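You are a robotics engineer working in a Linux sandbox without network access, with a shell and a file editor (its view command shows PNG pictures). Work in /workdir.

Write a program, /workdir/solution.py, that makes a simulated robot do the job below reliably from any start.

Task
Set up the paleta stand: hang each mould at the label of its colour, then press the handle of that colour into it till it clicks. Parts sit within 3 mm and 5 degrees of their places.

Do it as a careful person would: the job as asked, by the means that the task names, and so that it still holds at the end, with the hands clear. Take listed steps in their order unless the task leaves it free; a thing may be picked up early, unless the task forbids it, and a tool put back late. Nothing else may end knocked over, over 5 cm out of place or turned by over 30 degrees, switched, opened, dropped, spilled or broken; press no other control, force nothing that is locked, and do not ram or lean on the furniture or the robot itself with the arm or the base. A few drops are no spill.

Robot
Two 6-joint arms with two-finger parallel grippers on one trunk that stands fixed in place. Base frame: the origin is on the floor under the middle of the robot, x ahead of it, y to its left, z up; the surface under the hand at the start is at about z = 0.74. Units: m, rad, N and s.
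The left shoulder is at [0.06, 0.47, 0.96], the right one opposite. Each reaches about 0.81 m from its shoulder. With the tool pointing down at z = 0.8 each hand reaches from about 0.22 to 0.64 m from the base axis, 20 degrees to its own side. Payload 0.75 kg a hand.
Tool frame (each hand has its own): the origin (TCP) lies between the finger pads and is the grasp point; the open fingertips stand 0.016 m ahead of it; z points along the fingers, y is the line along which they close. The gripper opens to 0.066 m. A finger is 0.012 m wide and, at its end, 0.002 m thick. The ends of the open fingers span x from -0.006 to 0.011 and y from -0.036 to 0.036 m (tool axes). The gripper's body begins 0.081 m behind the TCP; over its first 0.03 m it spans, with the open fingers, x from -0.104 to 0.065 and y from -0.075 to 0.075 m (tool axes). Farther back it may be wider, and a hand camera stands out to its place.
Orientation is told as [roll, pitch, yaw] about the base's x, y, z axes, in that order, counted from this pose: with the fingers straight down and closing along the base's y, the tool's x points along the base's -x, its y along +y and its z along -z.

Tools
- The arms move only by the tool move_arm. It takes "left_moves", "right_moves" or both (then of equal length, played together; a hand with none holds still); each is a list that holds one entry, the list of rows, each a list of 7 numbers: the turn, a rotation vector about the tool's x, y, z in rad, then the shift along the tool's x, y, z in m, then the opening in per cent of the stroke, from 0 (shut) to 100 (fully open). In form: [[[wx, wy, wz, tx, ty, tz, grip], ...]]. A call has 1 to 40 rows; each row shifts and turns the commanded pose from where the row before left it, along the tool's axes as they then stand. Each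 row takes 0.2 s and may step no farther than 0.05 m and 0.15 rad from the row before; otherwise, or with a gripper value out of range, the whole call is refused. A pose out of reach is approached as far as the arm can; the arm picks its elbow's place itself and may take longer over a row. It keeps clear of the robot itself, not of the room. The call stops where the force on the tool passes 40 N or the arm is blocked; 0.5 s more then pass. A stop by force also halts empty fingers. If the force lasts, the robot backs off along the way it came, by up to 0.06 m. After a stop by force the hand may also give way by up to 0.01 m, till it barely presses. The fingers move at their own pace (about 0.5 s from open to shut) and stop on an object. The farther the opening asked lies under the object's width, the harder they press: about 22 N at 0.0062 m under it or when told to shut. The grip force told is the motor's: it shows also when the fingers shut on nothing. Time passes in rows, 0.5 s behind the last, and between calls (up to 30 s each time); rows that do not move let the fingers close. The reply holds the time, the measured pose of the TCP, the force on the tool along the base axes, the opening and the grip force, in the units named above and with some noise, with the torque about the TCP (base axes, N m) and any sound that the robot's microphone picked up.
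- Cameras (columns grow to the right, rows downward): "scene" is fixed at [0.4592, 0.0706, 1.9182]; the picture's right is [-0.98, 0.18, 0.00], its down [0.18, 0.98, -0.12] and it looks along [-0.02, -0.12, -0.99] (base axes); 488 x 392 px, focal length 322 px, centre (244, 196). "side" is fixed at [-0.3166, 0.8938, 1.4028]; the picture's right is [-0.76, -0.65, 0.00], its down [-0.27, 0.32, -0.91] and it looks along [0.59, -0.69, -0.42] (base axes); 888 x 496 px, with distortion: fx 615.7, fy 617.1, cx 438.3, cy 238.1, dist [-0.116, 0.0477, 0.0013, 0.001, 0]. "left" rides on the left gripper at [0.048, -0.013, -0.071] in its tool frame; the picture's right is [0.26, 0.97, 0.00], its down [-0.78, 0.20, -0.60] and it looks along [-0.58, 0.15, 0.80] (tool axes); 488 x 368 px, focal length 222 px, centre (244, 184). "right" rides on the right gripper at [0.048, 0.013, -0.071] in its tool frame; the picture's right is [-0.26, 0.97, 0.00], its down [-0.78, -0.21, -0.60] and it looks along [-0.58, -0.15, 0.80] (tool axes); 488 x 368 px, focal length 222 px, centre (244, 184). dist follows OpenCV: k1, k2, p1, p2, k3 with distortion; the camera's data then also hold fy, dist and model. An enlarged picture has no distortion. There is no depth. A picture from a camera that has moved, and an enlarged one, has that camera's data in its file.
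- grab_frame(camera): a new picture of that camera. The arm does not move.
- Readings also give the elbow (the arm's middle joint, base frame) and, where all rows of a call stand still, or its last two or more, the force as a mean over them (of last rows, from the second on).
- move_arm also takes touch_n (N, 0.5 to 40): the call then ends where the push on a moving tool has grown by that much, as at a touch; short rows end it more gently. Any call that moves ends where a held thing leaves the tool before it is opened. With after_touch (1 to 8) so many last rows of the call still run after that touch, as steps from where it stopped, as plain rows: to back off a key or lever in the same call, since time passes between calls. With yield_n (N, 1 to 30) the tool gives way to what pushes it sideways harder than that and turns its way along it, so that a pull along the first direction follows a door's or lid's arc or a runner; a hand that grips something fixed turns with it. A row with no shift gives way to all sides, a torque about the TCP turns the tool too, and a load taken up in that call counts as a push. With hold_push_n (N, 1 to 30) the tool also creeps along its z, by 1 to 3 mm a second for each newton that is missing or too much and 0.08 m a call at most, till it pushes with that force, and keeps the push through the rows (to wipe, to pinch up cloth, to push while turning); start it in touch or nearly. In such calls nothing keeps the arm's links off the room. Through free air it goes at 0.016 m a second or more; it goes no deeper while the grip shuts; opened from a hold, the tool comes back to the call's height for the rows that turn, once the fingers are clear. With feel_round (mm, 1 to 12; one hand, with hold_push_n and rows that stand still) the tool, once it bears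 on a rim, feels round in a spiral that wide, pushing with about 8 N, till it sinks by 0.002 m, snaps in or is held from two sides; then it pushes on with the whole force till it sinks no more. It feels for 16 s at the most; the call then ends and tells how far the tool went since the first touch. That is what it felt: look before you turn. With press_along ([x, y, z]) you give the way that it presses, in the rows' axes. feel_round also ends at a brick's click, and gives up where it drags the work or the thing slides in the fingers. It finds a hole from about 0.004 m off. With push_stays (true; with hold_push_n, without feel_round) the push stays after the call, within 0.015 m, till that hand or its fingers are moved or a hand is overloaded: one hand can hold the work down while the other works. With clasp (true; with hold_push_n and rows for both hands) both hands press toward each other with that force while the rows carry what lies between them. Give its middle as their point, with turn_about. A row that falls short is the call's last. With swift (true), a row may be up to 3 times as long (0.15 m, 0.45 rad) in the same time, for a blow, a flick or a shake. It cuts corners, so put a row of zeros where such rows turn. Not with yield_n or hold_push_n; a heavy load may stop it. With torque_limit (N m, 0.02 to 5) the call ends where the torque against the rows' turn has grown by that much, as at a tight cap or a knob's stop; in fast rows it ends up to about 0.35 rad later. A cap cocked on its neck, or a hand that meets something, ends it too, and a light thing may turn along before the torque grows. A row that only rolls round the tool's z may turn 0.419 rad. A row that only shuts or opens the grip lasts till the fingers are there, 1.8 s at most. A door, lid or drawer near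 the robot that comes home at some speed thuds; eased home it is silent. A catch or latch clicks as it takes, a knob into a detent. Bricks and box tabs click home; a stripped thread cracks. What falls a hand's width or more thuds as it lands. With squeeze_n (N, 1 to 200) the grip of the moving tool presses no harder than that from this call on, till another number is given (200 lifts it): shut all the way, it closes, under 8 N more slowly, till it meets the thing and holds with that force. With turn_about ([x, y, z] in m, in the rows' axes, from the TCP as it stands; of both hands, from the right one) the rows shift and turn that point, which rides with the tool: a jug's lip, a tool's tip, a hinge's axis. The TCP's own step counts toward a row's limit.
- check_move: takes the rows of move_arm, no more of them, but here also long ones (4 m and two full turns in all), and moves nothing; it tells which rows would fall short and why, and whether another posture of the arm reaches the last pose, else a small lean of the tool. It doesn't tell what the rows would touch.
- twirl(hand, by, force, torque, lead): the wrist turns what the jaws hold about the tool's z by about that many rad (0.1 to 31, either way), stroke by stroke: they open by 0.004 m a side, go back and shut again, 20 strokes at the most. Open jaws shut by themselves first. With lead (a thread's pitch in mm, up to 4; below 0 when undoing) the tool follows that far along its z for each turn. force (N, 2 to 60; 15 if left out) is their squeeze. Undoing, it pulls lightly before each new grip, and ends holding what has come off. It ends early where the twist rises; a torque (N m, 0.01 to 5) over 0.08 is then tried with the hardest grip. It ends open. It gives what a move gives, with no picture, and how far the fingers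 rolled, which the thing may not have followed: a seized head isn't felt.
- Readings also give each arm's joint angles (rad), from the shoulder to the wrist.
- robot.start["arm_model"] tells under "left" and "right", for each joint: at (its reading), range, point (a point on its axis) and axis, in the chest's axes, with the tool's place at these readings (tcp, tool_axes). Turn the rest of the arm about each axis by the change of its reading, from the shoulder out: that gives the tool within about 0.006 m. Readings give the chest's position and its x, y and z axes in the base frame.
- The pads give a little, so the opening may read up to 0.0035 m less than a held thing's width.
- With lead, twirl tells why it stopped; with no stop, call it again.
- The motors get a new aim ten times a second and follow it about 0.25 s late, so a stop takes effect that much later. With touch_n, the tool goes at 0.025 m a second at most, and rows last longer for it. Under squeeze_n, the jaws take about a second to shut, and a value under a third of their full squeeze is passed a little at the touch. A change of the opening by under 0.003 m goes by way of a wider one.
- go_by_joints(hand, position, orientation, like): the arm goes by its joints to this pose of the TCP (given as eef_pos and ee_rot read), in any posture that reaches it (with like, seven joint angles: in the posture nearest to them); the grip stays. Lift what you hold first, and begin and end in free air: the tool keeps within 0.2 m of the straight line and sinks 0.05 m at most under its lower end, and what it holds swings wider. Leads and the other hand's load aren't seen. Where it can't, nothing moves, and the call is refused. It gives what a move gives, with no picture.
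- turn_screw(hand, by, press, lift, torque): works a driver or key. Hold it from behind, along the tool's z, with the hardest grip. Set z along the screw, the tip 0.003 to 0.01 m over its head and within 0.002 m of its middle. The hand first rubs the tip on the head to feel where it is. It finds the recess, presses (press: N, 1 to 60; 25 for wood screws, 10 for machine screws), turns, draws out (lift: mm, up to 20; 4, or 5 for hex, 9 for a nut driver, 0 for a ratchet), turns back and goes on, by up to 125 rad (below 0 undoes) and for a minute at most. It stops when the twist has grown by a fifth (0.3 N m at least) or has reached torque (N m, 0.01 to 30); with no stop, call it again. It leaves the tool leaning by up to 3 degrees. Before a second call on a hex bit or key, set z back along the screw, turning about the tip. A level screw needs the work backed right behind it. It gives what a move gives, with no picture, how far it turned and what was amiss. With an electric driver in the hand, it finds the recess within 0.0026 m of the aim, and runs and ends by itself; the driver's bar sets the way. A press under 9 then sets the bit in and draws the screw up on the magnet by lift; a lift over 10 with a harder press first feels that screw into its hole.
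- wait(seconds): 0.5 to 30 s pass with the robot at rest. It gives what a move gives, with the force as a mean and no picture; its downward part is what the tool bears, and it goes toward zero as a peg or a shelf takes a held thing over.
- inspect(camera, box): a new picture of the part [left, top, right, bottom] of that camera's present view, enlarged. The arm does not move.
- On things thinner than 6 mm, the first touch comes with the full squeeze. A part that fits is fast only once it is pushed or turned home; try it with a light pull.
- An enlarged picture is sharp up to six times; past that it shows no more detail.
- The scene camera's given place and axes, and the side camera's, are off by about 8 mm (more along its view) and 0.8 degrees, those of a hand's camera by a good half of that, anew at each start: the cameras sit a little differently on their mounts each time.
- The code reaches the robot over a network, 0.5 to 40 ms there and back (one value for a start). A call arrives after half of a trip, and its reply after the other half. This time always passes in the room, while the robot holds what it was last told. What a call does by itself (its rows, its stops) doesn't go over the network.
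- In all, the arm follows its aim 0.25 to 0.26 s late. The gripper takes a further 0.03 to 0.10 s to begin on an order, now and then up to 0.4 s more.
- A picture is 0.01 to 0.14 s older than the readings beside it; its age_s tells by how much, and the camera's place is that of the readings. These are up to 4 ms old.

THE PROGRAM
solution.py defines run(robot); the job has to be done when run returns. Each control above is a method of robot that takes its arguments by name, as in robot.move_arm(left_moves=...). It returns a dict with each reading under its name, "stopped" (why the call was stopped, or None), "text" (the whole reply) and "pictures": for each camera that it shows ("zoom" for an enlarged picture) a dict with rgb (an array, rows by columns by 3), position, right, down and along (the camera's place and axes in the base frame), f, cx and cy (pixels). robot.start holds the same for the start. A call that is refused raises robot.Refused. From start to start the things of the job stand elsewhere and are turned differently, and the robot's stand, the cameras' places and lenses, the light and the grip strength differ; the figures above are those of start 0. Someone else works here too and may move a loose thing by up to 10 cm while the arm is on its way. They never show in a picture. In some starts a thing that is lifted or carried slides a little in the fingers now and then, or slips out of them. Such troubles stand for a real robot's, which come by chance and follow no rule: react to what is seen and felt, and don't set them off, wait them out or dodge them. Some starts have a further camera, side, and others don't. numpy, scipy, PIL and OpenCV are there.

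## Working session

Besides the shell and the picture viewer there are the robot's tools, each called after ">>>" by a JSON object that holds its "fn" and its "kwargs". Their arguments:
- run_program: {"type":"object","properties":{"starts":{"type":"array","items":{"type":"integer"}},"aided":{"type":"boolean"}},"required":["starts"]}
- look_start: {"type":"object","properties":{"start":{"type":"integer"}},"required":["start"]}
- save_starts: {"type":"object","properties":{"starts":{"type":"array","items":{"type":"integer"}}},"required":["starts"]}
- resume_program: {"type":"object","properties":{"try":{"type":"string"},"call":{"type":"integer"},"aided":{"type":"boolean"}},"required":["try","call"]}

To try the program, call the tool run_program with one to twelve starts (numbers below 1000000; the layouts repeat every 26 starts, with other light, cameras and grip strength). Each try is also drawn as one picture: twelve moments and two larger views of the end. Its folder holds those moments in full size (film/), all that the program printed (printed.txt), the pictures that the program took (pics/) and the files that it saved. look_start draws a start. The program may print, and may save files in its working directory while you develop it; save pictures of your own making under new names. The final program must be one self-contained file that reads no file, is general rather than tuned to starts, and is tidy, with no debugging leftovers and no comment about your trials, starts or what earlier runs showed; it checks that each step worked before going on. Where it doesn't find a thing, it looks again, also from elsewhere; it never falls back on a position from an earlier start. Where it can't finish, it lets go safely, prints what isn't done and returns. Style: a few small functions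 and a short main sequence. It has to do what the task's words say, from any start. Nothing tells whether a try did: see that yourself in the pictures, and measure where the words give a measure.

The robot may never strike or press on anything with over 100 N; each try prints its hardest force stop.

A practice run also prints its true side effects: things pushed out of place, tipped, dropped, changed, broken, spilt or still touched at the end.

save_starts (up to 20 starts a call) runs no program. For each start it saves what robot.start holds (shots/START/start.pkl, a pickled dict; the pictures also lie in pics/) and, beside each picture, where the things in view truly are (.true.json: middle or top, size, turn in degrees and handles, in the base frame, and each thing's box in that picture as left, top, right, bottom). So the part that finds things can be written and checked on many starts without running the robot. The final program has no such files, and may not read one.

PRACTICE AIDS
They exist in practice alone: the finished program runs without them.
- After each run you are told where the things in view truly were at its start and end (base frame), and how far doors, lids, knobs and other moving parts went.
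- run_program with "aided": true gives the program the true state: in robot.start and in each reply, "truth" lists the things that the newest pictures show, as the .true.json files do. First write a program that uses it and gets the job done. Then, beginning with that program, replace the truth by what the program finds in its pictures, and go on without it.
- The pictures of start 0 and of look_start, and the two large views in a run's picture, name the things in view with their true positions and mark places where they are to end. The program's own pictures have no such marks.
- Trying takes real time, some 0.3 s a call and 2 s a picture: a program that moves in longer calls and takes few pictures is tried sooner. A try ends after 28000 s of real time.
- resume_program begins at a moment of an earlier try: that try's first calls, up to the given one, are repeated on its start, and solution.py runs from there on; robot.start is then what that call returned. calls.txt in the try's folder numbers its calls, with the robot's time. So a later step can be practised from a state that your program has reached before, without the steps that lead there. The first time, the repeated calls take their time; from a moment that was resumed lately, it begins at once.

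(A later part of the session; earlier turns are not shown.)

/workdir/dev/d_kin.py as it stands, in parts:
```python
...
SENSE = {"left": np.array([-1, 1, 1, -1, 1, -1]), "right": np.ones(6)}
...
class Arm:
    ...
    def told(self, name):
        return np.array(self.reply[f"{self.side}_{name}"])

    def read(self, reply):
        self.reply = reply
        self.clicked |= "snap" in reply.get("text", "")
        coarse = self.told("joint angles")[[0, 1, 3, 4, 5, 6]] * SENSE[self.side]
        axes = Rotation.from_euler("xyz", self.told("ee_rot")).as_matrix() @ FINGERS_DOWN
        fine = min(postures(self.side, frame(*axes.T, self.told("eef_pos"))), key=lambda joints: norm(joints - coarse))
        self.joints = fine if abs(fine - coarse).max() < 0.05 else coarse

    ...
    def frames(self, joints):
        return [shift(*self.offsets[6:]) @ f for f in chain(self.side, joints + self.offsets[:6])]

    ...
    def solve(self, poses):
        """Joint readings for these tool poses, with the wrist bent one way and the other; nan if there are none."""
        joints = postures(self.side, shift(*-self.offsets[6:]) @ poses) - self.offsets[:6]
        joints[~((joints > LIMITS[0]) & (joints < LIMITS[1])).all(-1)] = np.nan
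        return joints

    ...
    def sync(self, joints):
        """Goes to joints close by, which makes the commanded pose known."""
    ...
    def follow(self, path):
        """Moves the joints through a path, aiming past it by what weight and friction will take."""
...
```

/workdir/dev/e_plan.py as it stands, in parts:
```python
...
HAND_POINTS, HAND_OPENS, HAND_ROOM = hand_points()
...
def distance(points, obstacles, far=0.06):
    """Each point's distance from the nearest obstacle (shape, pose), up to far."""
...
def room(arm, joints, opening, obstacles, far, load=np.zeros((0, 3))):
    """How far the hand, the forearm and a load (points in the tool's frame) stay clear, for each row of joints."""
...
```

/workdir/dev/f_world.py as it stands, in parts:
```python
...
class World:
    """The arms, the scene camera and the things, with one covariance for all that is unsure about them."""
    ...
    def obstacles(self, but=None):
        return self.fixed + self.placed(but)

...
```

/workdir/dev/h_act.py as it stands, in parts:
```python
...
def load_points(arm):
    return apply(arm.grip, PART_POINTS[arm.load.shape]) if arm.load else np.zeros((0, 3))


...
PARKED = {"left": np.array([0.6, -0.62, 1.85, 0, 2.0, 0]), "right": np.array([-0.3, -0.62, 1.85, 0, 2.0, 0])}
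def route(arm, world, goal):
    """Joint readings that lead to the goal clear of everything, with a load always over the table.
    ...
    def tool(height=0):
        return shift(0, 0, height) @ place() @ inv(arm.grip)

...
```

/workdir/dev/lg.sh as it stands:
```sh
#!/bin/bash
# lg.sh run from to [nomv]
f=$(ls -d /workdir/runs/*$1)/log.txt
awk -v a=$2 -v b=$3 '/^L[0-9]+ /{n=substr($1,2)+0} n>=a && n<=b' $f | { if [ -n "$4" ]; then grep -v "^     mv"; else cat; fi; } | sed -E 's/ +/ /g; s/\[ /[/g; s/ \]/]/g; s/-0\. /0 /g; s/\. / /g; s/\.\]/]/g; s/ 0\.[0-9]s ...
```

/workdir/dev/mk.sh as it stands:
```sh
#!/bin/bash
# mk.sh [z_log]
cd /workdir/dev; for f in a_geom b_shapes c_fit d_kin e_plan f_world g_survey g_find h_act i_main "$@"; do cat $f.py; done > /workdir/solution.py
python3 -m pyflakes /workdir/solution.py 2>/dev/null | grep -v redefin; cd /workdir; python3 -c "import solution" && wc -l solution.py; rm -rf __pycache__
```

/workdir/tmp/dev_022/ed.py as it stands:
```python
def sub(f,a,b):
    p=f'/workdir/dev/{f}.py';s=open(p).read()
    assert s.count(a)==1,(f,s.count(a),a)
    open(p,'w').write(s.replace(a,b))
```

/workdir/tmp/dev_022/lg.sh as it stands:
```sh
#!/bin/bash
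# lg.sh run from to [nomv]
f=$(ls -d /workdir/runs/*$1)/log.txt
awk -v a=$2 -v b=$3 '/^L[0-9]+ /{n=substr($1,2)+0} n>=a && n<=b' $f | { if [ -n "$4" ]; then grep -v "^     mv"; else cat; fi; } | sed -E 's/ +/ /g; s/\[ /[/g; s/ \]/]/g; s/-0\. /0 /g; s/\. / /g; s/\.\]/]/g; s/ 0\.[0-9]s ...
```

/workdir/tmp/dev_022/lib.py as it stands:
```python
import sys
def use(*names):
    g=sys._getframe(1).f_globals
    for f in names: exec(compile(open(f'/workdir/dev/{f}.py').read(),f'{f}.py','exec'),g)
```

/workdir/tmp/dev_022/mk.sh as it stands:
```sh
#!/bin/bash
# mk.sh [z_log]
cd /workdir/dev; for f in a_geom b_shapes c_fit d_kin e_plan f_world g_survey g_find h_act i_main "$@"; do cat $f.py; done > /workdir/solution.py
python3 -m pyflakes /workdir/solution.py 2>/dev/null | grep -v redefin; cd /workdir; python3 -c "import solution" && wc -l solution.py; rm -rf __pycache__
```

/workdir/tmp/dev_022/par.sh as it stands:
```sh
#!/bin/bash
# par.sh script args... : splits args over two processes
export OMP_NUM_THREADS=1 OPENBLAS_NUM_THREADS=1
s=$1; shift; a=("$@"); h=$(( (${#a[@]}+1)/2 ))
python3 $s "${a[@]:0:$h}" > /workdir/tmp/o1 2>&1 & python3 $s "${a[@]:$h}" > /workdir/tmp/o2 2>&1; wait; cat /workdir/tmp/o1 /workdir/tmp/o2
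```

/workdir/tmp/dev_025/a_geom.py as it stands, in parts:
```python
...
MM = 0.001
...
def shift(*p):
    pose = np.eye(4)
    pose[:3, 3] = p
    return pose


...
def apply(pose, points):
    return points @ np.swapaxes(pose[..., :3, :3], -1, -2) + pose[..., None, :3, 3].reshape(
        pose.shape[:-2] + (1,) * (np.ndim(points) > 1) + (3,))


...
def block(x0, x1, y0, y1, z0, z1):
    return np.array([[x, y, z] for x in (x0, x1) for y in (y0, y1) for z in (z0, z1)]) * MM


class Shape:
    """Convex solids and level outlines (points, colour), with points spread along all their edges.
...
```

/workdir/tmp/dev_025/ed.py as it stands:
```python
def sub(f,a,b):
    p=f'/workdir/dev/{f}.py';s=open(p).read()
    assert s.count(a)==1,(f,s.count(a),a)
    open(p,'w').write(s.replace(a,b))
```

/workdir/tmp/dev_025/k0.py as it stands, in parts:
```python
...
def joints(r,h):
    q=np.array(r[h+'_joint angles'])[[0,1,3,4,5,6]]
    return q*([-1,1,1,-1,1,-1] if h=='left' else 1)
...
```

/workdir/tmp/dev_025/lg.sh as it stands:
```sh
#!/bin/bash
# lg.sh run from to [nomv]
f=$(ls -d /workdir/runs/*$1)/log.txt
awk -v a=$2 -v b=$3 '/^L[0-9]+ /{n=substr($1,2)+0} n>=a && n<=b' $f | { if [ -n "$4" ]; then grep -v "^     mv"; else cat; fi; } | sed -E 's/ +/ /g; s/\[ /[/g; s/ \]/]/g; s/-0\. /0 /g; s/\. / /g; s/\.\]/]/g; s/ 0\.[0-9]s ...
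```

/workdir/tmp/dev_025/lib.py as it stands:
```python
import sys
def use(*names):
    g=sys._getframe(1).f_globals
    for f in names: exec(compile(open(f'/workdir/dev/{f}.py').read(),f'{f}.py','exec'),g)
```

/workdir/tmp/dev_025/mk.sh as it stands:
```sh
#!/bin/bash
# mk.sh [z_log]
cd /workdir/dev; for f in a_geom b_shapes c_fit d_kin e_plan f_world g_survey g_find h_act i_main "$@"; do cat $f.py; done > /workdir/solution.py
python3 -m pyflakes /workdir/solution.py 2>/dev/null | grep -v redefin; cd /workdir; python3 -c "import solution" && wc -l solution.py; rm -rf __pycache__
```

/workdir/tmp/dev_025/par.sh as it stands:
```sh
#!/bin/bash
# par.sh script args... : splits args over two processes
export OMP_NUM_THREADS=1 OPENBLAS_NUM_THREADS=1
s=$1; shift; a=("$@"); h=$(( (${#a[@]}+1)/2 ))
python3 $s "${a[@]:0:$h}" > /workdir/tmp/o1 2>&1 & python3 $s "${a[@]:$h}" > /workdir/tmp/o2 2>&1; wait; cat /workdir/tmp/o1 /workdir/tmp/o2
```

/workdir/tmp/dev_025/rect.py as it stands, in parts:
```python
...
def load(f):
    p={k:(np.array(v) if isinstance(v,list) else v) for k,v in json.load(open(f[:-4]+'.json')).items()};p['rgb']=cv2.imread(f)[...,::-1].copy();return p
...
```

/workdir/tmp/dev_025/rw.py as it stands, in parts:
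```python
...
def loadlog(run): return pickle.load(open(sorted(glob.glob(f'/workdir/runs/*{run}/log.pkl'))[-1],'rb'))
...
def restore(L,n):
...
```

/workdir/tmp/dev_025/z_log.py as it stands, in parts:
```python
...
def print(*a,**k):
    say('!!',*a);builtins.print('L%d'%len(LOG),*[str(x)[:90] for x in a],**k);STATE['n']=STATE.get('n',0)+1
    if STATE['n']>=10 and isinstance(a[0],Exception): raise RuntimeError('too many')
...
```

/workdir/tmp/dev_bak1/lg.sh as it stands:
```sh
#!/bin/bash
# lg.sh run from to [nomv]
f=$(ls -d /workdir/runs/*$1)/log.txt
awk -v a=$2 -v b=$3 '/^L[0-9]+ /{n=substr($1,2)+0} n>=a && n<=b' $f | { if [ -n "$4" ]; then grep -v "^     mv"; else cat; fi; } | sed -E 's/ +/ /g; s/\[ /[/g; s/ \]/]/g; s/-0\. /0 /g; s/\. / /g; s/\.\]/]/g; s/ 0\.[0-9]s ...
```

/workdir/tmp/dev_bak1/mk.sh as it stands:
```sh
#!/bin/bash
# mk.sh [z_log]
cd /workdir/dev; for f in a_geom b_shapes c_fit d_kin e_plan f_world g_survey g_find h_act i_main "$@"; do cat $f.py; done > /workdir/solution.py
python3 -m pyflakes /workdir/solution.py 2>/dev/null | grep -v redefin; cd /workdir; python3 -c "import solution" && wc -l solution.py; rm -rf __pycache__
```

View /workdir/tmp/a.png

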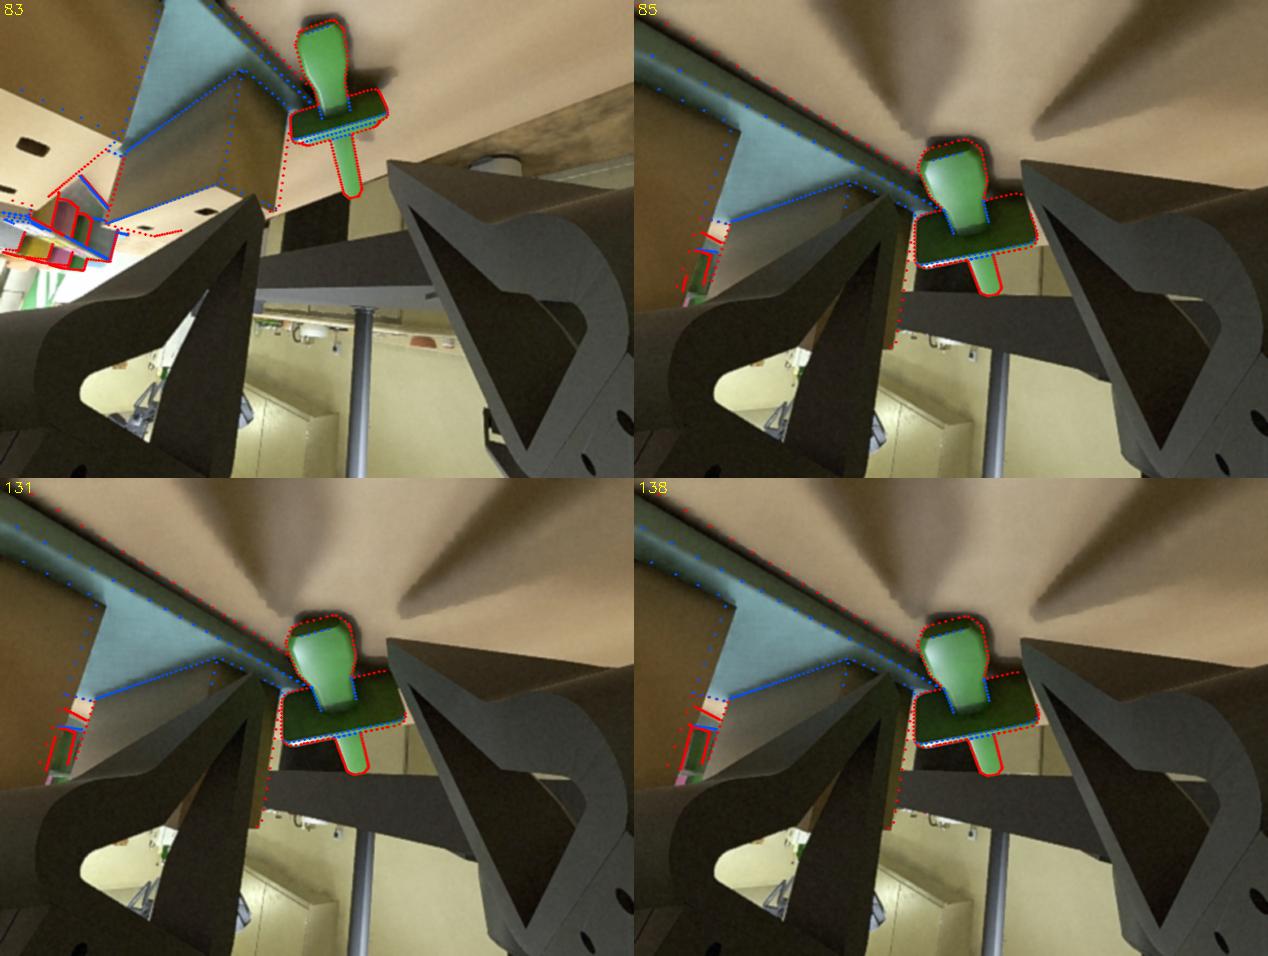

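```bash
cd /workdir/dev; cat > t_near.py <<'EOF'
exec(open('/workdir/dev/rw.py').read())
np.set_printoptions(precision=0,suppress=True,linewidth=200)
def near(w,arm,q,op,skip=None,lim=0.03):
    fr=arm.frames(np.array(q));T=fr[-1];H=HAND_POINTS+HAND_OPENS*op
    names=['table','bar','sh1','sh2','sh3','sh4','mast','wall','lefttab']+[t.name for t in w.things if t.pose is not None]
    print('tcp',T[:3,3]*1000,'z',T[:3,2]*100,'x',T[:3,0]*100,'elbow',fr[2][:3,3]*1000,'wrist',fr[3][:3,3]*1000)
    for nm,o in zip(names,w.obstacles()):
        d=distance(apply(T,H),[o],0.1);k=d.argmin();r=room(arm,np.array([q]),op,[o],0.1)[0]
        if r<lim: print('  ',nm,'%.0f'%(d[k]*1000),'at',H[k]*1000,'room %.0f'%(r*1000))
if __name__=='__main__':
    L=loadlog('027_start60');w,arm,v=restore(L,138)
    print(w.front,w.right)
    q=arm.solve((arm.tool()@shift(0,0,0.011))[None])[1][0]
    near(w,arm,q,0.045)
    near(w,arm,[-0.13, -0.3, 1.79, -0.73, 0.99, 0.24],0.045,lim=.1)
    near(w,arm,[-0.12, -0.3, 1.7, -0.64, 1.17, 0.23],0.045,lim=.1)
EOF
python3 t_near.py; ls ../runs/027_start60 ../runs/027_start60/film; tail -22 ../runs/027_start60/calls.txt | cut -c1-200
```

```text
0.24000000000000007 -0.6849999999999998
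tcp [ 373. -482.  765.] z [-33.  54. -78.] x [ 74. -37. -57.] elbow [ 268. -537. 1161.] wrist [ 439. -589.  920.]
   table 4 at [ 8. 24. 16.] room 3
   holder 11 at [  8. -24.  16.] room 11
   green handle 10 at [ -2. -23.  16.] room 10
tcp [ 417. -630. 1176.] z [ 53. -62. -58.] x [-80. -13. -59.] elbow [  15. -466. 1269.] wrist [ 312. -506. 1292.]
   wall 40 at [  8. -24.  16.] room 40
tcp [ 399. -623. 1186.] z [ 45. -60. -66.] x [-83.  -0. -56.] elbow [  15. -466. 1269.] wrist [ 309. -503. 1319.]
   wall 49 at [  8. -24.  16.] room 48
../runs/027_start60:
calls.txt
film
film.png
log.pkl
log.txt
pics
printed.txt
solution.py

../runs/027_start60/film:
00_0s.png
01_47s.png
02_86s.png
03_110s.png
04_142s.png
05_159s.png
06_235s.png
07_295s.png
08_365s.png
09_453s.png
10_562s.png
11_579s.png
518 565.5 s inspect
519 565.6 s inspect
520 565.7 s inspect
521 565.8 s inspect
522 565.9 s inspect
523 566.0 s inspect
524 566.0 s inspect
525 571.0 s move_arm
526 571.7 s go_by_joints
527 573.8 s move_arm
528 573.9 s grab_frame
529 573.9 s inspect
530 574.0 s inspect
531 574.1 s inspect
532 574.2 s inspect
533 574.3 s inspect
534 574.4 s inspect
535 574.5 s inspect
536 574.6 s inspect
537 574.7 s inspect
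538 574.8 s inspect
539 579.1 s move_arm
```

View /workdir/runs/027_start60/film.png

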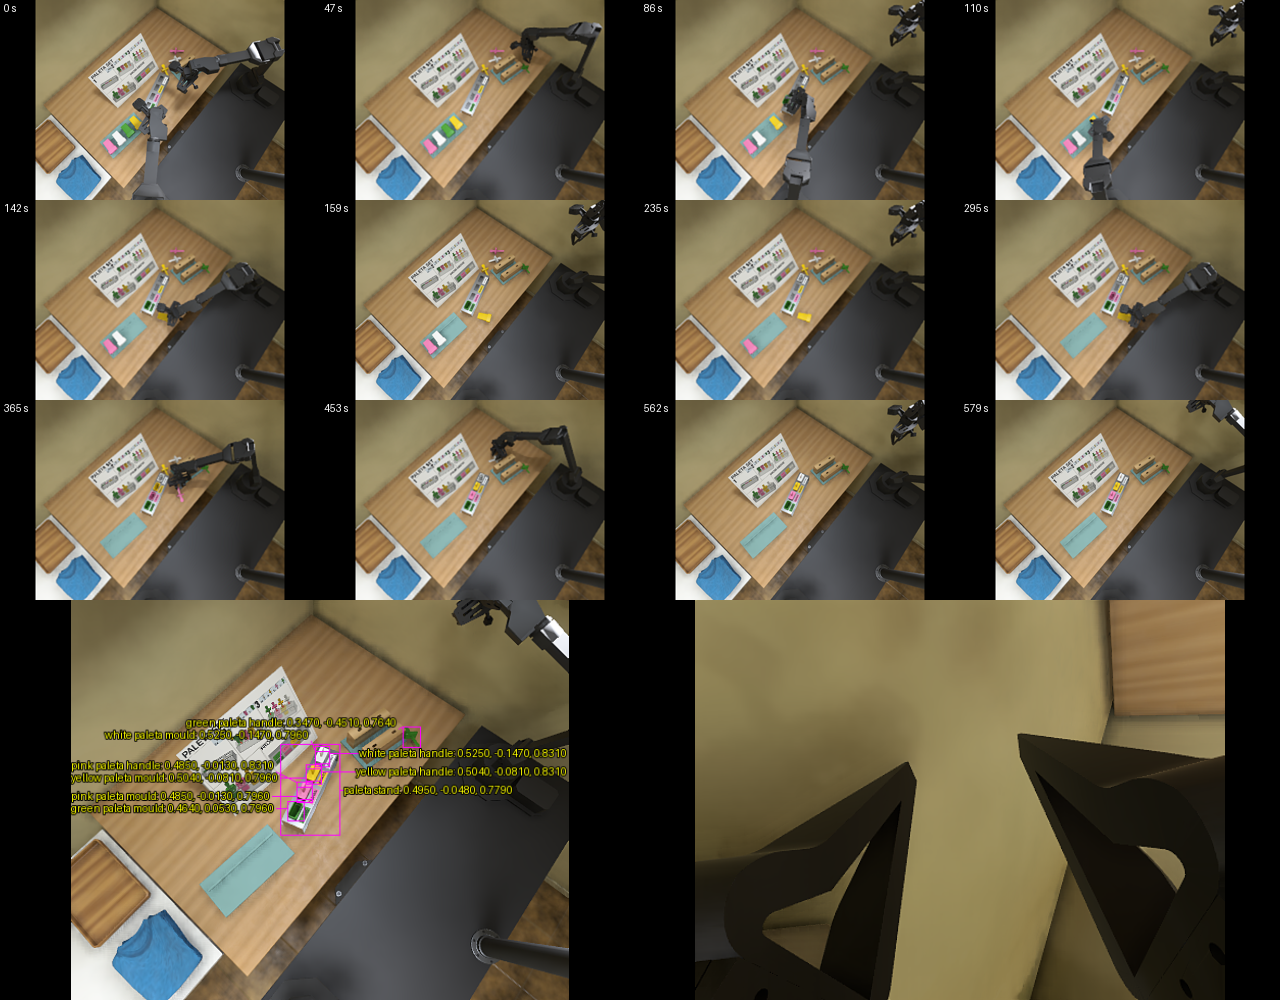

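```bash
cd /workdir/dev; W=260 ./lg.sh 027_start56 31 33 | grep -v SURVEY | head -14; echo; W=260 ./lg.sh 027_start53 81 82 | grep -v SURVEY| head -12; echo; W=260 ./lg.sh 027_start61 67 68 | grep -v SURVEY| head -12; echo;  W=260 ./lg.sh 027_start62 89 92 | grep -v SURVEY| head -30
```

```text
L31 l t136 d [0 0 0 -0.1 -0.1 -0.1] ho:66/81 gh:31/35 yh:30/43 load:51/55 d[0.4 0.2 -0.1 -0.1 0 0.3] E[-9 -4 2] tilt 84/84 rel[-1 0 2]
 mv l 10 err [0.2 0.4 0.2 -1.4 -0.1 0.6] q F [0.9 0.4 12.5] o55.0
## let_go
 mv l 40 err [-0.1 -0.2 -0.2 1.2 -0.7 0.3] q F [8.2 -10 -5.4] o62.9
L32 l t139 d [0 -0.2 -0.1 0.6 0.7 -0.7] ho:81/97 gh:53/63 yh:66/66 ym:57/58 E[-8 -3 1] tilt 84/84
## pick ym r-3 w56 p45^ [357.8 32 754.3]
 mv l 665 err [0.3 -0.4 -0.4 -0.2 -0.9 1.3] q [0.6, -0.63, 1.85, 0.0, 2.0, 0.0] F [3.7 3.8 5] o62.9
 mv r 136 err [-14.5 0 -124.3 -60.4 -504.9 257.6] q [-0.09, -0.59, 1.87, -0.42, 1.38, 0.5] F [-0.9 0.8 -1.1] o66.0 stopped in row 9 (right hand): F at 46 N (the readings are from after the stop); the commanded pose is now the me
!! the right arm was stopped: stopped in row 9 (right hand): F at 46 N (the readings are from after the stop); the commanded pose is now the measured one
## recover
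 mv r 136 err [-0.1 0.2 -0.1 -1.8 -0.4 0.4] q [-0.3, -0.62, 1.85, -0.0, 2.01, -0.0] F [-0.2 0.3 5] o66.0
## pick ym r-3 w56 p45^ [357.1 32.5 754.5]
 mv r 530 err [0 0.1 0 0 1.1 0.9] q [0.76, 0.35, 1.76, -2.37, -0.74, 1.84] F [-6.1 -5.9 0.5] o66.0

L81 r t312 d [0 0 0 0 0 0] ho:79/120 yh:36/37 load:41/41 d[-0.2 -0.1 0.2 0.6 -0.1 0] E[5 -7 2] tilt 5/5 rel[-1 0 1]
## press
 mv r 292 err [2.6 -24.8 7.6 76.3 -371.8 106.5] q [0.31, -0.1, 2.02, -2.17, -0.01, -0.99] F [2.2 0.5 0.1] o23.0
!! the right arm fell short
## recover

L67 l t328 d [-0.1 0 -0.1 0.1 -0.4 -0.3] st:114/114 ho:35/40 gm:93/95 ym:82/87 wm:78/78 ph:76/80 pm:108/111 E[0 2 0] tilt 0/0
## pick gh r-7 w9 p90v> [359 -484.9 757.1]
 mv l 197 err [-68.3 -13 78.5 379.6 -491.5 -112.5] q [-0.69, 0.4, 1.54, -1.68, -0.01, -1.16] F [3.3 -0.9 -2.1] o62.9
!! the left arm fell short
## recover
 mv l 627 err [0 -0.6 -0.1 3.7 -2.1 1.7] q [0.58, -0.62, 1.84, -0.01, 2.0, -0.02] F [5.3 2.3 4.6] o62.9
## pick ph r-8 w14 p82^> [541.6 -331.5 752.4]
 mv r 458 err [0.3 0.5 0.2 -3.2 1.6 1.6] q [0.22, 0.68, 1.01, 0.04, 1.54, 0.91] F [-13.8 -2.3 -1] o38.9

L89 r t351 d [0 0 -0.1 0.3 -0.1 0.1] bo:73/73 pm:51/51 ym:33/39 st:74/74 load:38/43 d[0 -2.9 0 -1.3 0.1 -2.1] E[-6 -7 2] tilt 3/2 rel[-4 -1 1]
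 mv r 5 err [-0.2 0.4 0.1 -1.3 1.2 -4] q F [10.4 14.6 -3.4] o22.9
 mv r 3 err [-0.1 0.1 0.2 -1.1 0.8 -1.3] q F [5.8 8.2 -4.4] o22.9
 mv r 6 err [0.3 -0.2 -0.4 1.1 0.1 4.2] q F [-1.8 -0.4 -6] o22.9
L90 r t353 d [0 0 0 0.1 -0.1 -0.1] bo:53/54 pm:28/28 ym:35/40 st:72/72 load:38/43 d[0.1 -4.1 -0.1 -1.4 0.2 -3.2] E[-10 -8 2] tilt 4/4 rel[-8 -2 0]
 mv r 3 err [0.2 0 -0.1 0.2 0.8 2] q F [8.4 13.1 -3] o22.9
L91 r t354 d [0 0 0 0 0 0.1] bo:30/30 ym:30/34 st:67/67 load:42/43 d[-1.1 3.6 -0.3 1.8 0.3 4.3] E[-1 -7 1] tilt 4/4 rel[1 -1 -0]
!! the right hand does not get into place
## recover
 mv r 55 err [-0.1 0.3 0.1 0.3 2.1 1.4] q F [-0.4 -1.2 -5.6] o22.9
```

```bash
cd /workdir/dev; python3 - <<'EOF'
__name__='x'
exec(open('t_near.py').read())
L=loadlog('027_start56');w,arm,v=restore(L,32);arm=w.arms[1]
print(w.front,w.right)
near(w,arm,[-0.09, -0.59, 1.87, -0.42, 1.38, 0.5],0.066,lim=.1)
for f in (0,.3,.6,1,1.2,1.4,1.6,2):
    q=PARKED['right']+f*(np.array([-0.09, -0.59, 1.87, -0.42, 1.38, 0.5])-PARKED['right']);print(f,end=' ');near(w,arm,q,.066,lim=.1)
for r in sorted(glob.glob('/workdir/runs/027*/log.pkl')):
    print(r[-15:-8],np.round(pickle.load(open(r,'rb'))[-1]['table'],3).tolist(),end='; ')
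EOF
cat g_survey.py; ls ../runs/027_start56/film
```

```text
0.30000000000000016 -0.6249999999999998
tcp [ 300. -574. 1163.] z [ 37. -42. -83.] x [-74.  40. -54.] elbow [ -61. -461. 1244.] wrist [ 226. -490. 1328.]
   wall 26 at [-22. -75. -71.] room 20
0 tcp [ 184. -510. 1141.] z [-11.   6. -99.] x [-97.  23.  12.] elbow [ -63. -434. 1240.] wrist [ 206. -521. 1339.]
   wall 47 at [-22. -75. -99.] room 40
0.3 tcp [ 217. -534. 1137.] z [  2. -11. -99.] x [-94.  35.  -6.] elbow [ -63. -442. 1241.] wrist [ 213. -512. 1336.]
   wall 36 at [-22. -75. -71.] room 30
0.6 tcp [ 252. -556. 1143.] z [ 17. -26. -95.] x [-87.  41. -26.] elbow [ -62. -450. 1242.] wrist [ 219. -503. 1332.]
   wall 28 at [-22. -75. -71.] room 22
1 tcp [ 300. -574. 1163.] z [ 37. -42. -83.] x [-74.  40. -54.] elbow [ -61. -461. 1244.] wrist [ 226. -490. 1328.]
   wall 26 at [-22. -75. -71.] room 20
1.2 tcp [ 324. -578. 1178.] z [ 48. -47. -74.] x [-65.  37. -66.] elbow [ -59. -466. 1244.] wrist [ 229. -483. 1326.]
   wall 26 at [-18. -55. -30.] room 22
1.4 tcp [ 348. -576. 1196.] z [ 58. -50. -64.] x [-56.  33. -76.] elbow [ -58. -471. 1245.] wrist [ 232. -476. 1324.]
   wall 28 at [ -4. -38.   8.] room 26
1.6 tcp [ 370. -569. 1215.] z [ 68. -50. -53.] x [-45.  29. -85.] elbow [ -56. -475. 1246.] wrist [ 234. -469. 1322.]
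   wall 34 at [ -4. -38.   8.] room 33
2 tcp [ 408. -539. 1256.] z [ 85. -43. -31.] x [-23.  21. -95.] elbow [ -52. -484. 1247.] wrist [ 238. -453. 1317.]
   wall 61 at [-22. -75. -71.] room 55
start52 [0.3, -0.695]; start53 [0.255, -0.68]; start54 [0.205, -0.64]; start55 [0.25, -0.63]; start56 [0.29, -0.635]; start57 [0.205, -0.735]; start58 [0.25, -0.67]; start59 [0.205, -0.7]; start60 [0.24, -0.685]; start61 [0.25, -0.675]; start62 [0.295, -0.79]; start63 [0.2, -0.68]; 

def overview(robot, picture):
    """The scene camera's picture, with the table in it put together from enlarged pictures."""
    view = View(picture)
    times = int(np.clip(round(norm(view.pose[:3, 3] - [0.45, 0, TABLE]) / view.f / MM), 2, 4))
    grid = np.array([[x, y, TABLE] for x in np.arange(0.24, 0.75, 0.02) for y in np.arange(-0.62, 0.5, 0.02)])
    pixels, tile = view.project(grid), view.size / times
    rgb = cv2.resize(picture["rgb"], None, fx=times, fy=times, interpolation=cv2.INTER_CUBIC)
    for corner in np.unique(pixels[view.inside(pixels)] // tile, axis=0) * tile:
        box = np.r_[corner, np.minimum(corner + tile, view.size)].tolist()
        zoom = robot.inspect(camera="scene", box=box)["pictures"]["zoom"]
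        scale = times * view.f / zoom["f"]
        to_whole = np.c_[np.eye(2) * scale, (view.centre + 0.5) * times - 0.5 - View(zoom).centre * scale]
        back = cv2.warpAffine(rgb, to_whole, zoom["rgb"].shape[1::-1], None, cv2.WARP_INVERSE_MAP, cv2.BORDER_REPLICATE)
        wanted, had = (cv2.GaussianBlur(image + np.float32(1), (0, 0), 4 * times) for image in (back, zoom["rgb"]))
        evened = (zoom["rgb"] * wanted / had).clip(0, 255).astype(np.uint8)
        cv2.warpAffine(evened, to_whole, rgb.shape[1::-1], rgb, cv2.INTER_LINEAR, cv2.BORDER_TRANSPARENT)
    return {**picture, "rgb": rgb, **{key: picture[key] * times for key in ("f", "cx", "cy")}}


def table_edges(view):
    """Where the table's front edge and its right end lie."""
    xs, ys = np.arange(0.15, 0.8, 0.005), np.arange(-0.9, 0.75, 0.005)
    pixels = view.project(np.stack(np.broadcast_arrays(xs[:, None], ys, TABLE), -1))
    rgb, seen = sample(view.rgb, pixels) + 0.03, view.inside(pixels)
    warmth = np.median((rgb[..., 0] - rgb[..., 2])[:, abs(ys + 0.1) < 0.45], axis=1)
    front = xs[(warmth > 0.7 * np.percentile(warmth, 75)).argmax()]
    change = np.minimum(norm(np.log(rgb[:, 4:] / rgb[:, :-4]), axis=2), 0.25) * seen[:, 4:] * seen[:, :-4]
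    steps, span = change[xs > front].sum(0) / (seen[xs > front, 2:-2].sum(0) + 10), round(TABLE_LENGTH / 0.005)
    return front, ys[2 + (steps[:-span] + steps[span:]).argmax()]
00_0s.png
01_45s.png
02_65s.png
03_97s.png
04_128s.png
05_152s.png
06_194s.png
07_234s.png
08_293s.png
09_374s.png
10_444s.png
11_512s.png
```

```bash
cd /workdir/dev; python3 - <<'EOF'
from ed import sub
sub('f_world','''            block(-220, -90, -60, 60, 830, 2000), block(-500, 1200, -1000, right / MM - 15, 0, 2000),
            block(200, 1200, self.left / MM + 20, 1200, 600, top + 55))]
''','''            block(-220, -90, -60, 60, 830, 2000), block(-500, 1200, -1000, right / MM - 15, 0, 2000),
            block(200, 1200, self.left / MM + 20, 1200, 600, top + 55))]
        self.by_the_wall = (Shape([block(-500, 1200, -1000, right / MM + 25, top + 150, 2000)], spacing=1), np.eye(4))
''')
sub('h_act','''    obstacles, opening, load = world.obstacles(), max(arm.opening, arm.told("opening")), load_points(arm)
''','''    obstacles = world.obstacles() + [world.by_the_wall]
    opening, load = max(arm.opening, arm.told("opening")), load_points(arm)
''')
sub('h_act','''        bent = end + world.chance.uniform([-0.3, -1.1, -0.6, 0, -0.5, 0], [0.3, -0.1, 0.7, 0, 0.5, 0], (6, 6)) * size
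''','''        bends = world.chance.uniform([-0.3, -1.1, -0.6, 0, -1.3, 0], [0.8, -0.1, 0.7, 0, 0.5, 0], (6, 6)) * size
        bent = end + bends * [SENSE[arm.side][0], 1, 1, 1, np.sign(end[4]), 1]
''')
EOF
cat > t_route2.py <<'EOF'
exec(open('/workdir/dev/rw.py').read())
import time
np.set_printoptions(precision=2,suppress=True,linewidth=200)
for run in sys.argv[1:]:
    L=loadlog(run);N=bad=0;T=0;least=1
    for n in range(4,len(L)):
        r=L[n]
        if r['side']!='right': continue
        p=L[n-1];q0=p['joints'] if p['side']=='right' else PARKED['right']
        if abs(q0-r['joints']).max()<0.8: continue
        w,arm,v=restore(L,n)
        for a,b in ((q0,r['joints']),(r['joints'],PARKED['right'])) if not r['load'] and n%3==0 else ((q0,r['joints']),):
            arm.joints=a;t0=time.time();N+=1
            if room(arm,np.array([a]),arm.opening,w.obstacles(),0.04,load_points(arm))[0]<0: N-=1;continue
            try: route(arm,w,b)
            except Trouble: bad+=1;print('  ',n,r['load'],a,b,room(arm,np.array([a,b]),arm.opening,w.obstacles()+[w.by_the_wall],0.04,load_points(arm))*1000)
            T+=time.time()-t0
    print(run,'right',round(w.right,3),bad,'of',N,'%.1fs'%(T/N),flush=True)
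EOF
./par.sh t_route2.py 027_start{52..63} 026_start{100,70,23,17}
```

```text
027_start52 right -0.7 0 of 25 0.1s
   63 white mould [-0.3  -0.62  1.85  0.    2.    0.  ] [ 0.85  0.61  1.94  1.99  0.55 -2.43] [40.   39.41]
027_start53 right -0.475 1 of 24 0.0s
027_start54 right -0.63 0 of 18 0.1s
027_start55 right -0.64 0 of 12 0.1s
027_start56 right -0.64 0 of 21 0.1s
027_start57 right -0.715 0 of 13 0.0s
027_start58 right -0.67 0 of 20 0.2s
   95 pink handle [-0.37  0.21  2.41  1.05  0.48  0.57] [-0.39  0.31  2.36 -1.02 -0.86  0.01] [-8.83 32.03]
027_start59 right -0.69 1 of 24 0.2s
   33 yellow mould [-0.3  -0.62  1.85  0.    2.    0.  ] [ 1.15  0.72  1.34 -0.25  0.89  0.91] [40.    1.96]
027_start60 right -0.685 1 of 29 0.3s
027_start61 right -0.675 0 of 36 0.1s
   93 green handle [-0.3  -0.62  1.85  0.    2.    0.  ] [ 0.92  0.78  0.99 -0.97  0.81 -1.82] [40.   16.12]
027_start62 right -0.79 1 of 25 0.1s
027_start63 right -0.69 0 of 28 0.1s
026_start100 right -0.775 0 of 21 0.1s
026_start70 right -0.795 0 of 25 0.1s
026_start23 right -0.63 0 of 14 0.0s
026_start17 right -0.62 0 of 18 0.1s
```

```bash
cd /workdir/dev; cat > e10.py <<'EOF'


def run(robot):
    world = World(robot);arm=world.arms[0]
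    arm.sync(arm.joints + [0, -0.1, 0, 0, 0.1, 0]); arm.follow([PARKED['left']])
    base=np.array([0.2,-0.3,1.7,-1.2,0,0.3]);d=np.array([0.02,0.03,0.02,-0.12,0.13,0.1])
    for sign in (1,-1):
      for delta in (0,0.003,-0.003,0.01,-0.01,0.02,-0.02,0.04,-0.04):
        aims=[base+d*k*sign+[0,0,0,0,delta,0] for k in range(-4,5)]
        arm.sync(aims[0])
        rows=[r for a in aims[1:] for r in arm.rows(a)]
        r=robot.move_arm(left_moves=[rows]);arm.read(r)
        bad=abs(arm.joints-aims[-1]).max()>0.15
        print(sign,delta,len(rows),'BAD' if bad else 'ok',arm.joints.round(2) if bad else '',[l[:260] for l in r['text'].split('\n') if 'far' in l and 'stops so' not in l][:1])
EOF
./mk.sh e10
```

```text
1723 solution.py
```

>>> {"fn": "run_program", "kwargs": {"starts": [0], "aided": true}}

```text
start 0: the program ran to its end; ended at 89 s after 38 calls; force stops 0; side effects: none; picture: runs/028_start0/film.png
truly, at the start (base frame, m): paleta stand middle [0.503, -0.073, 0.779], turned -107.0 degrees; green paleta mould middle [0.528, 0.238, 0.765], turned -73.0 degrees; pink paleta mould middle [0.486, 0.376, 0.765], turned -73.0 degrees; yellow paleta mould middle [0.55, 0.169, 0.765], turned -73.0 degrees; white paleta mould middle [0.507, 0.307, 0.765], turned -73.0 degrees; green paleta handle middle [0.367, -0.535, 0.758], turned 112.0 degrees; pink paleta handle middle [0.652, -0.406, 0.758], turned -71.0 degrees; yellow paleta handle middle [0.405, -0.293, 0.758], turned -31.0 degrees; white paleta handle middle [0.521, -0.351, 0.816], turned -85.0 degrees; handle holder middle [0.485, -0.4, 0.78], turned -85.0 degrees; mould board middle [0.518, 0.273, 0.748], turned -73.0 degrees
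truly, at the end (base frame, m): paleta stand middle [0.503, -0.073, 0.779], turned -107.0 degrees; green paleta mould middle [0.528, 0.238, 0.765], turned -73.0 degrees; pink paleta mould middle [0.486, 0.376, 0.765], turned -73.0 degrees; yellow paleta mould middle [0.55, 0.169, 0.765], turned -73.0 degrees; white paleta mould middle [0.507, 0.307, 0.765], turned -73.0 degrees; green paleta handle middle [0.367, -0.535, 0.758], turned 112.0 degrees; pink paleta handle middle [0.652, -0.406, 0.758], turned -71.0 degrees; yellow paleta handle middle [0.405, -0.293, 0.758], turned -31.0 degrees; white paleta handle middle [0.521, -0.351, 0.816], turned -85.0 degrees; handle holder middle [0.485, -0.4, 0.78], turned -85.0 degrees
1 0 11 ok  []
1 0.003 11 ok  []
1 -0.003 11 ok  []
1 0.01 11 ok  []
1 -0.01 11 ok  []
1 0.02 11 ok  []
1 -0.02 11 ok  []
1 0.04 11 ok  []
1 -0.04 11 ok  []
-1 0 11 ok  []
-1 0.003 11 ok  []
-1 -0.003 11 ok  []
-1 0.01 11 ok  []
-1 -0.01 11 ok  []
-1 0.02 11 ok  []
-1 -0.02 11 ok  []
-1 0.04 11 ok  []
-1 -0.04 11 ok  []
```

```bash
cd /workdir/dev; cat > e10.py <<'EOF'


def run(robot):
    world = World(robot);arm=world.arms[0];rng=np.random.default_rng(int(robot.start['left_eef_pos'][0]*1e4))
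    arm.sync(arm.joints + [0, -0.1, 0, 0, 0.1, 0]); arm.follow([PARKED['left']])
    n=0
    for k in range(50):
        goal=rng.uniform([-0.3,-0.5,1.4,-2.6,0.4,-2.5],[0.5,0.0,1.8,2.6,1.5,2.5]);goal[4]*=-np.sign(arm.joints[4])
        a0=arm.aim;rows=arm.rows(goal);J=np.linspace(a0,goal,len(rows)+1)
        for first in range(0,len(rows),40):
            r=robot.move_arm(left_moves=[rows[first:first+40]]);arm.read(r)
            txt=[l[:330] for l in r['text'].split('\n') if not l.startswith(('left_','right_','chest','time','head','stops so'))]
            if txt: break
        if txt or abs(arm.joints-goal).max()>0.2:
            n+=1;i=abs(J[:,4]).argmin()
            if n<6: print(k,len(rows),first,'row',i,J[i-1:i+2,4].round(3),'step',(J[1]-J[0]).round(3),J[i].round(2),arm.joints.round(2),txt)
            arm.sync(goal)
    print(n)
EOF
./mk.sh e10
```

```text
1727 solution.py
```

>>> {"fn": "run_program", "kwargs": {"starts": [0], "aided": true}}

```text
start 0: the program ran to its end; ended at 333 s after 102 calls; force stops 0; side effects: none; picture: runs/029_start0/film.png
truly, at the start (base frame, m): paleta stand middle [0.503, -0.073, 0.779], turned -107.0 degrees; green paleta mould middle [0.528, 0.238, 0.765], turned -73.0 degrees; pink paleta mould middle [0.486, 0.376, 0.765], turned -73.0 degrees; yellow paleta mould middle [0.55, 0.169, 0.765], turned -73.0 degrees; white paleta mould middle [0.507, 0.307, 0.765], turned -73.0 degrees; green paleta handle middle [0.367, -0.535, 0.758], turned 112.0 degrees; pink paleta handle middle [0.652, -0.406, 0.758], turned -71.0 degrees; yellow paleta handle middle [0.405, -0.293, 0.758], turned -31.0 degrees; white paleta handle middle [0.521, -0.351, 0.816], turned -85.0 degrees; handle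 holder middle [0.485, -0.4, 0.78], turned -85.0 degrees; mould board middle [0.518, 0.273, 0.748], turned -73.0 degrees
truly, at the end (base frame, m): paleta stand middle [0.503, -0.073, 0.779], turned -107.0 degrees; green paleta mould middle [0.528, 0.238, 0.765], turned -73.0 degrees; pink paleta mould middle [0.486, 0.376, 0.765], turned -73.0 degrees; yellow paleta mould middle [0.55, 0.169, 0.765], turned -73.0 degrees; white paleta mould middle [0.507, 0.307, 0.765], turned -73.0 degrees; green paleta handle middle [0.367, -0.535, 0.758], turned 112.0 degrees; pink paleta handle middle [0.652, -0.406, 0.758], turned -71.0 degrees; yellow paleta handle middle [0.405, -0.293, 0.758], turned -31.0 degrees; white paleta handle middle [0.521, -0.351, 0.816], turned -85.0 degrees; handle holder middle [0.485, -0.4, 0.78], turned -85.0 degrees
0 21 0 row 14 [ 0.098 -0.049 -0.196] step [-0.023  0.028 -0.016 -0.013 -0.147  0.024] [ 0.28 -0.26  1.63 -0.18 -0.05  0.33] [ 0.13 -0.07  1.53 -0.27 -1.06  0.5 ] ["left joints allow a turn about the tool's z of: [2.443, -3.491]"]
1 22 0 row 15 [-0.041  0.033  0.107] step [ 0.011 -0.003 -0.001 -0.003  0.074 -0.126] [ 0.29 -0.11  1.5  -0.31  0.03 -1.39] [ 0.36 -0.09  1.5  -0.31  0.55 -2.27] ["left joints allow a turn about the tool's z of: [5.236, -0.698]"]
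2 17 0 row 7 [ 0.068 -0.013 -0.093] step [-0.022 -0.01   0.013  0.117 -0.081 -0.014] [ 0.21 -0.19  1.58  0.49 -0.01 -2.36] [-0.01 -0.25  1.71  1.65 -0.82 -2.49] ["left joints allow a turn about the tool's z of: [5.411, -0.524]"]
3 32 0 row 12 [-0.083 -0.016  0.051] step [ 0.013  0.008  0.    -0.003  0.067  0.116] [ 0.14 -0.19  1.71  1.63 -0.02 -1.1 ] [ 0.4  -0.02  1.72  1.56  1.31  1.22] ["left joints allow a turn about the tool's z of: [1.745, -4.189]"]
4 25 0 row 13 [ 0.117  0.016 -0.084] step [-0.013 -0.019 -0.001  0.02  -0.1   -0.071] [ 0.24 -0.26  1.71  1.82  0.02  0.3 ] [ 0.09 -0.47  1.7   2.07 -1.18 -0.56] ["left joints allow a turn about the tool's z of: [3.491, -2.443]"]
50
```

```bash
cd /workdir/dev; sed -i "s/('left_','right_','chest'/('left_','right_','left joints allow','right joints allow','chest'/; s/range(50)/range(90)/" e10.py; ./mk.sh e10
```

```text
1727 solution.py
```

>>> {"fn": "run_program", "kwargs": {"starts": [0], "aided": true}}

```text
start 0: the program ran to its end; ended at 517 s after 98 calls; force stops 0; side effects: none; picture: runs/030_start0/film.png
truly, at the start (base frame, m): paleta stand middle [0.503, -0.073, 0.779], turned -107.0 degrees; green paleta mould middle [0.528, 0.238, 0.765], turned -73.0 degrees; pink paleta mould middle [0.486, 0.376, 0.765], turned -73.0 degrees; yellow paleta mould middle [0.55, 0.169, 0.765], turned -73.0 degrees; white paleta mould middle [0.507, 0.307, 0.765], turned -73.0 degrees; green paleta handle middle [0.367, -0.535, 0.758], turned 112.0 degrees; pink paleta handle middle [0.652, -0.406, 0.758], turned -71.0 degrees; yellow paleta handle middle [0.405, -0.293, 0.758], turned -31.0 degrees; white paleta handle middle [0.521, -0.351, 0.816], turned -85.0 degrees; handle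 holder middle [0.485, -0.4, 0.78], turned -85.0 degrees; mould board middle [0.518, 0.273, 0.748], turned -73.0 degrees
truly, at the end (base frame, m): paleta stand middle [0.503, -0.073, 0.779], turned -107.0 degrees; green paleta mould middle [0.528, 0.238, 0.765], turned -73.0 degrees; pink paleta mould middle [0.486, 0.376, 0.765], turned -73.0 degrees; yellow paleta mould middle [0.55, 0.169, 0.765], turned -73.0 degrees; white paleta mould middle [0.507, 0.307, 0.765], turned -73.0 degrees; green paleta handle middle [0.367, -0.535, 0.758], turned 112.0 degrees; pink paleta handle middle [0.652, -0.406, 0.758], turned -71.0 degrees; yellow paleta handle middle [0.405, -0.293, 0.758], turned -31.0 degrees; white paleta handle middle [0.521, -0.351, 0.816], turned -85.0 degrees; handle holder middle [0.485, -0.4, 0.78], turned -85.0 degrees
0
```

```bash
cd /workdir/dev; awk '$2>311 && $2<320' ../runs/027_start53/calls.txt | head -8; cat > /workdir/solution.py <<'EOF'
def run(robot):
    print([l[:600] for l in robot.start['text'].split('\n') if 'right' in l and not l.startswith(('right_t','right_f','right_o'))])
EOF
```

```text
271 312.2 s move_arm
272 312.2 s grab_frame
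273 315.8 s move_arm
274 316.7 s go_by_joints
275 316.7 s grab_frame
276 316.8 s inspect
277 316.8 s inspect
278 316.9 s inspect
```

>>> {"fn": "resume_program", "kwargs": {"try": "027_start53", "call": 273, "aided": true}}

```text
start 53: the program ran to its end; ended at 316 s after 0 calls; force stops 0; side effects: pop handle green is still touched; picture: runs/031_start53/film.png
truly, at the start (base frame, m): paleta stand middle [0.49, -0.039, 0.779], turned -78.0 degrees; green paleta mould middle [0.464, 0.244, 0.765], turned -92.0 degrees; pink paleta mould middle [0.47, 0.388, 0.765], turned -92.0 degrees; yellow paleta mould middle [0.461, 0.173, 0.765], turned -92.0 degrees; white paleta mould middle [0.467, 0.316, 0.765], turned -92.0 degrees; green paleta handle middle [0.375, -0.425, 0.796], turned 113.0 degrees; pink paleta handle middle [0.585, -0.328, 0.758], turned -34.0 degrees; yellow paleta handle middle [0.324, -0.287, 0.758], turned 9.0 degrees; white paleta handle middle [0.494, -0.306, 0.816], turned -88.0 degrees; handle holder middle [0.456, -0.352, 0.78], turned -88.0 degrees; mould board middle [0.465, 0.28, 0.748], turned -92.0 degrees; paleta leaflet middle [0.731, -0.007, 0.873], turned -89.0 degrees
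truly, at the end (base frame, m): paleta stand middle [0.49, -0.039, 0.779], turned -78.0 degrees; green paleta mould middle [0.467, 0.064, 0.796], turned 103.0 degrees; pink paleta mould middle [0.483, -0.005, 0.796], turned 102.0 degrees; yellow paleta mould middle [0.498, -0.074, 0.796], turned 103.0 degrees; white paleta mould middle [0.514, -0.142, 0.796], turned 102.0 degrees; green paleta handle middle [0.562, -0.303, 1.05], turned 109.0 degrees; pink paleta handle middle [0.585, -0.328, 0.758], turned -34.0 degrees; yellow paleta handle middle [0.324, -0.287, 0.758], turned 9.0 degrees; white paleta handle middle [0.494, -0.306, 0.816], turned -88.0 degrees; handle holder middle [0.456, -0.352, 0.78], turned -88.0 degrees; paleta leaflet middle [0.731, -0.007, 0.873], turned -89.0 degrees
['right_eef_pos: [0.5341, -0.315, 1.09]', 'right_ee_rot: [0.035, 1.211, -2.784]', 'right_joint angles: [0.314, -0.096, 0.0, 2.021, -2.187, -0.007, -0.97]', 'right_elbow: [0.0892, -0.4611, 1.2637]', 'right hand out of reach, approached as far as the arm can: row 12 (row 12: joint 4 at its end (1 is at the shoulder); short by 0.035 m and 0.052 rad)', "right joints allow a turn about the tool's z of: [6.283, -2.967]"]
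```

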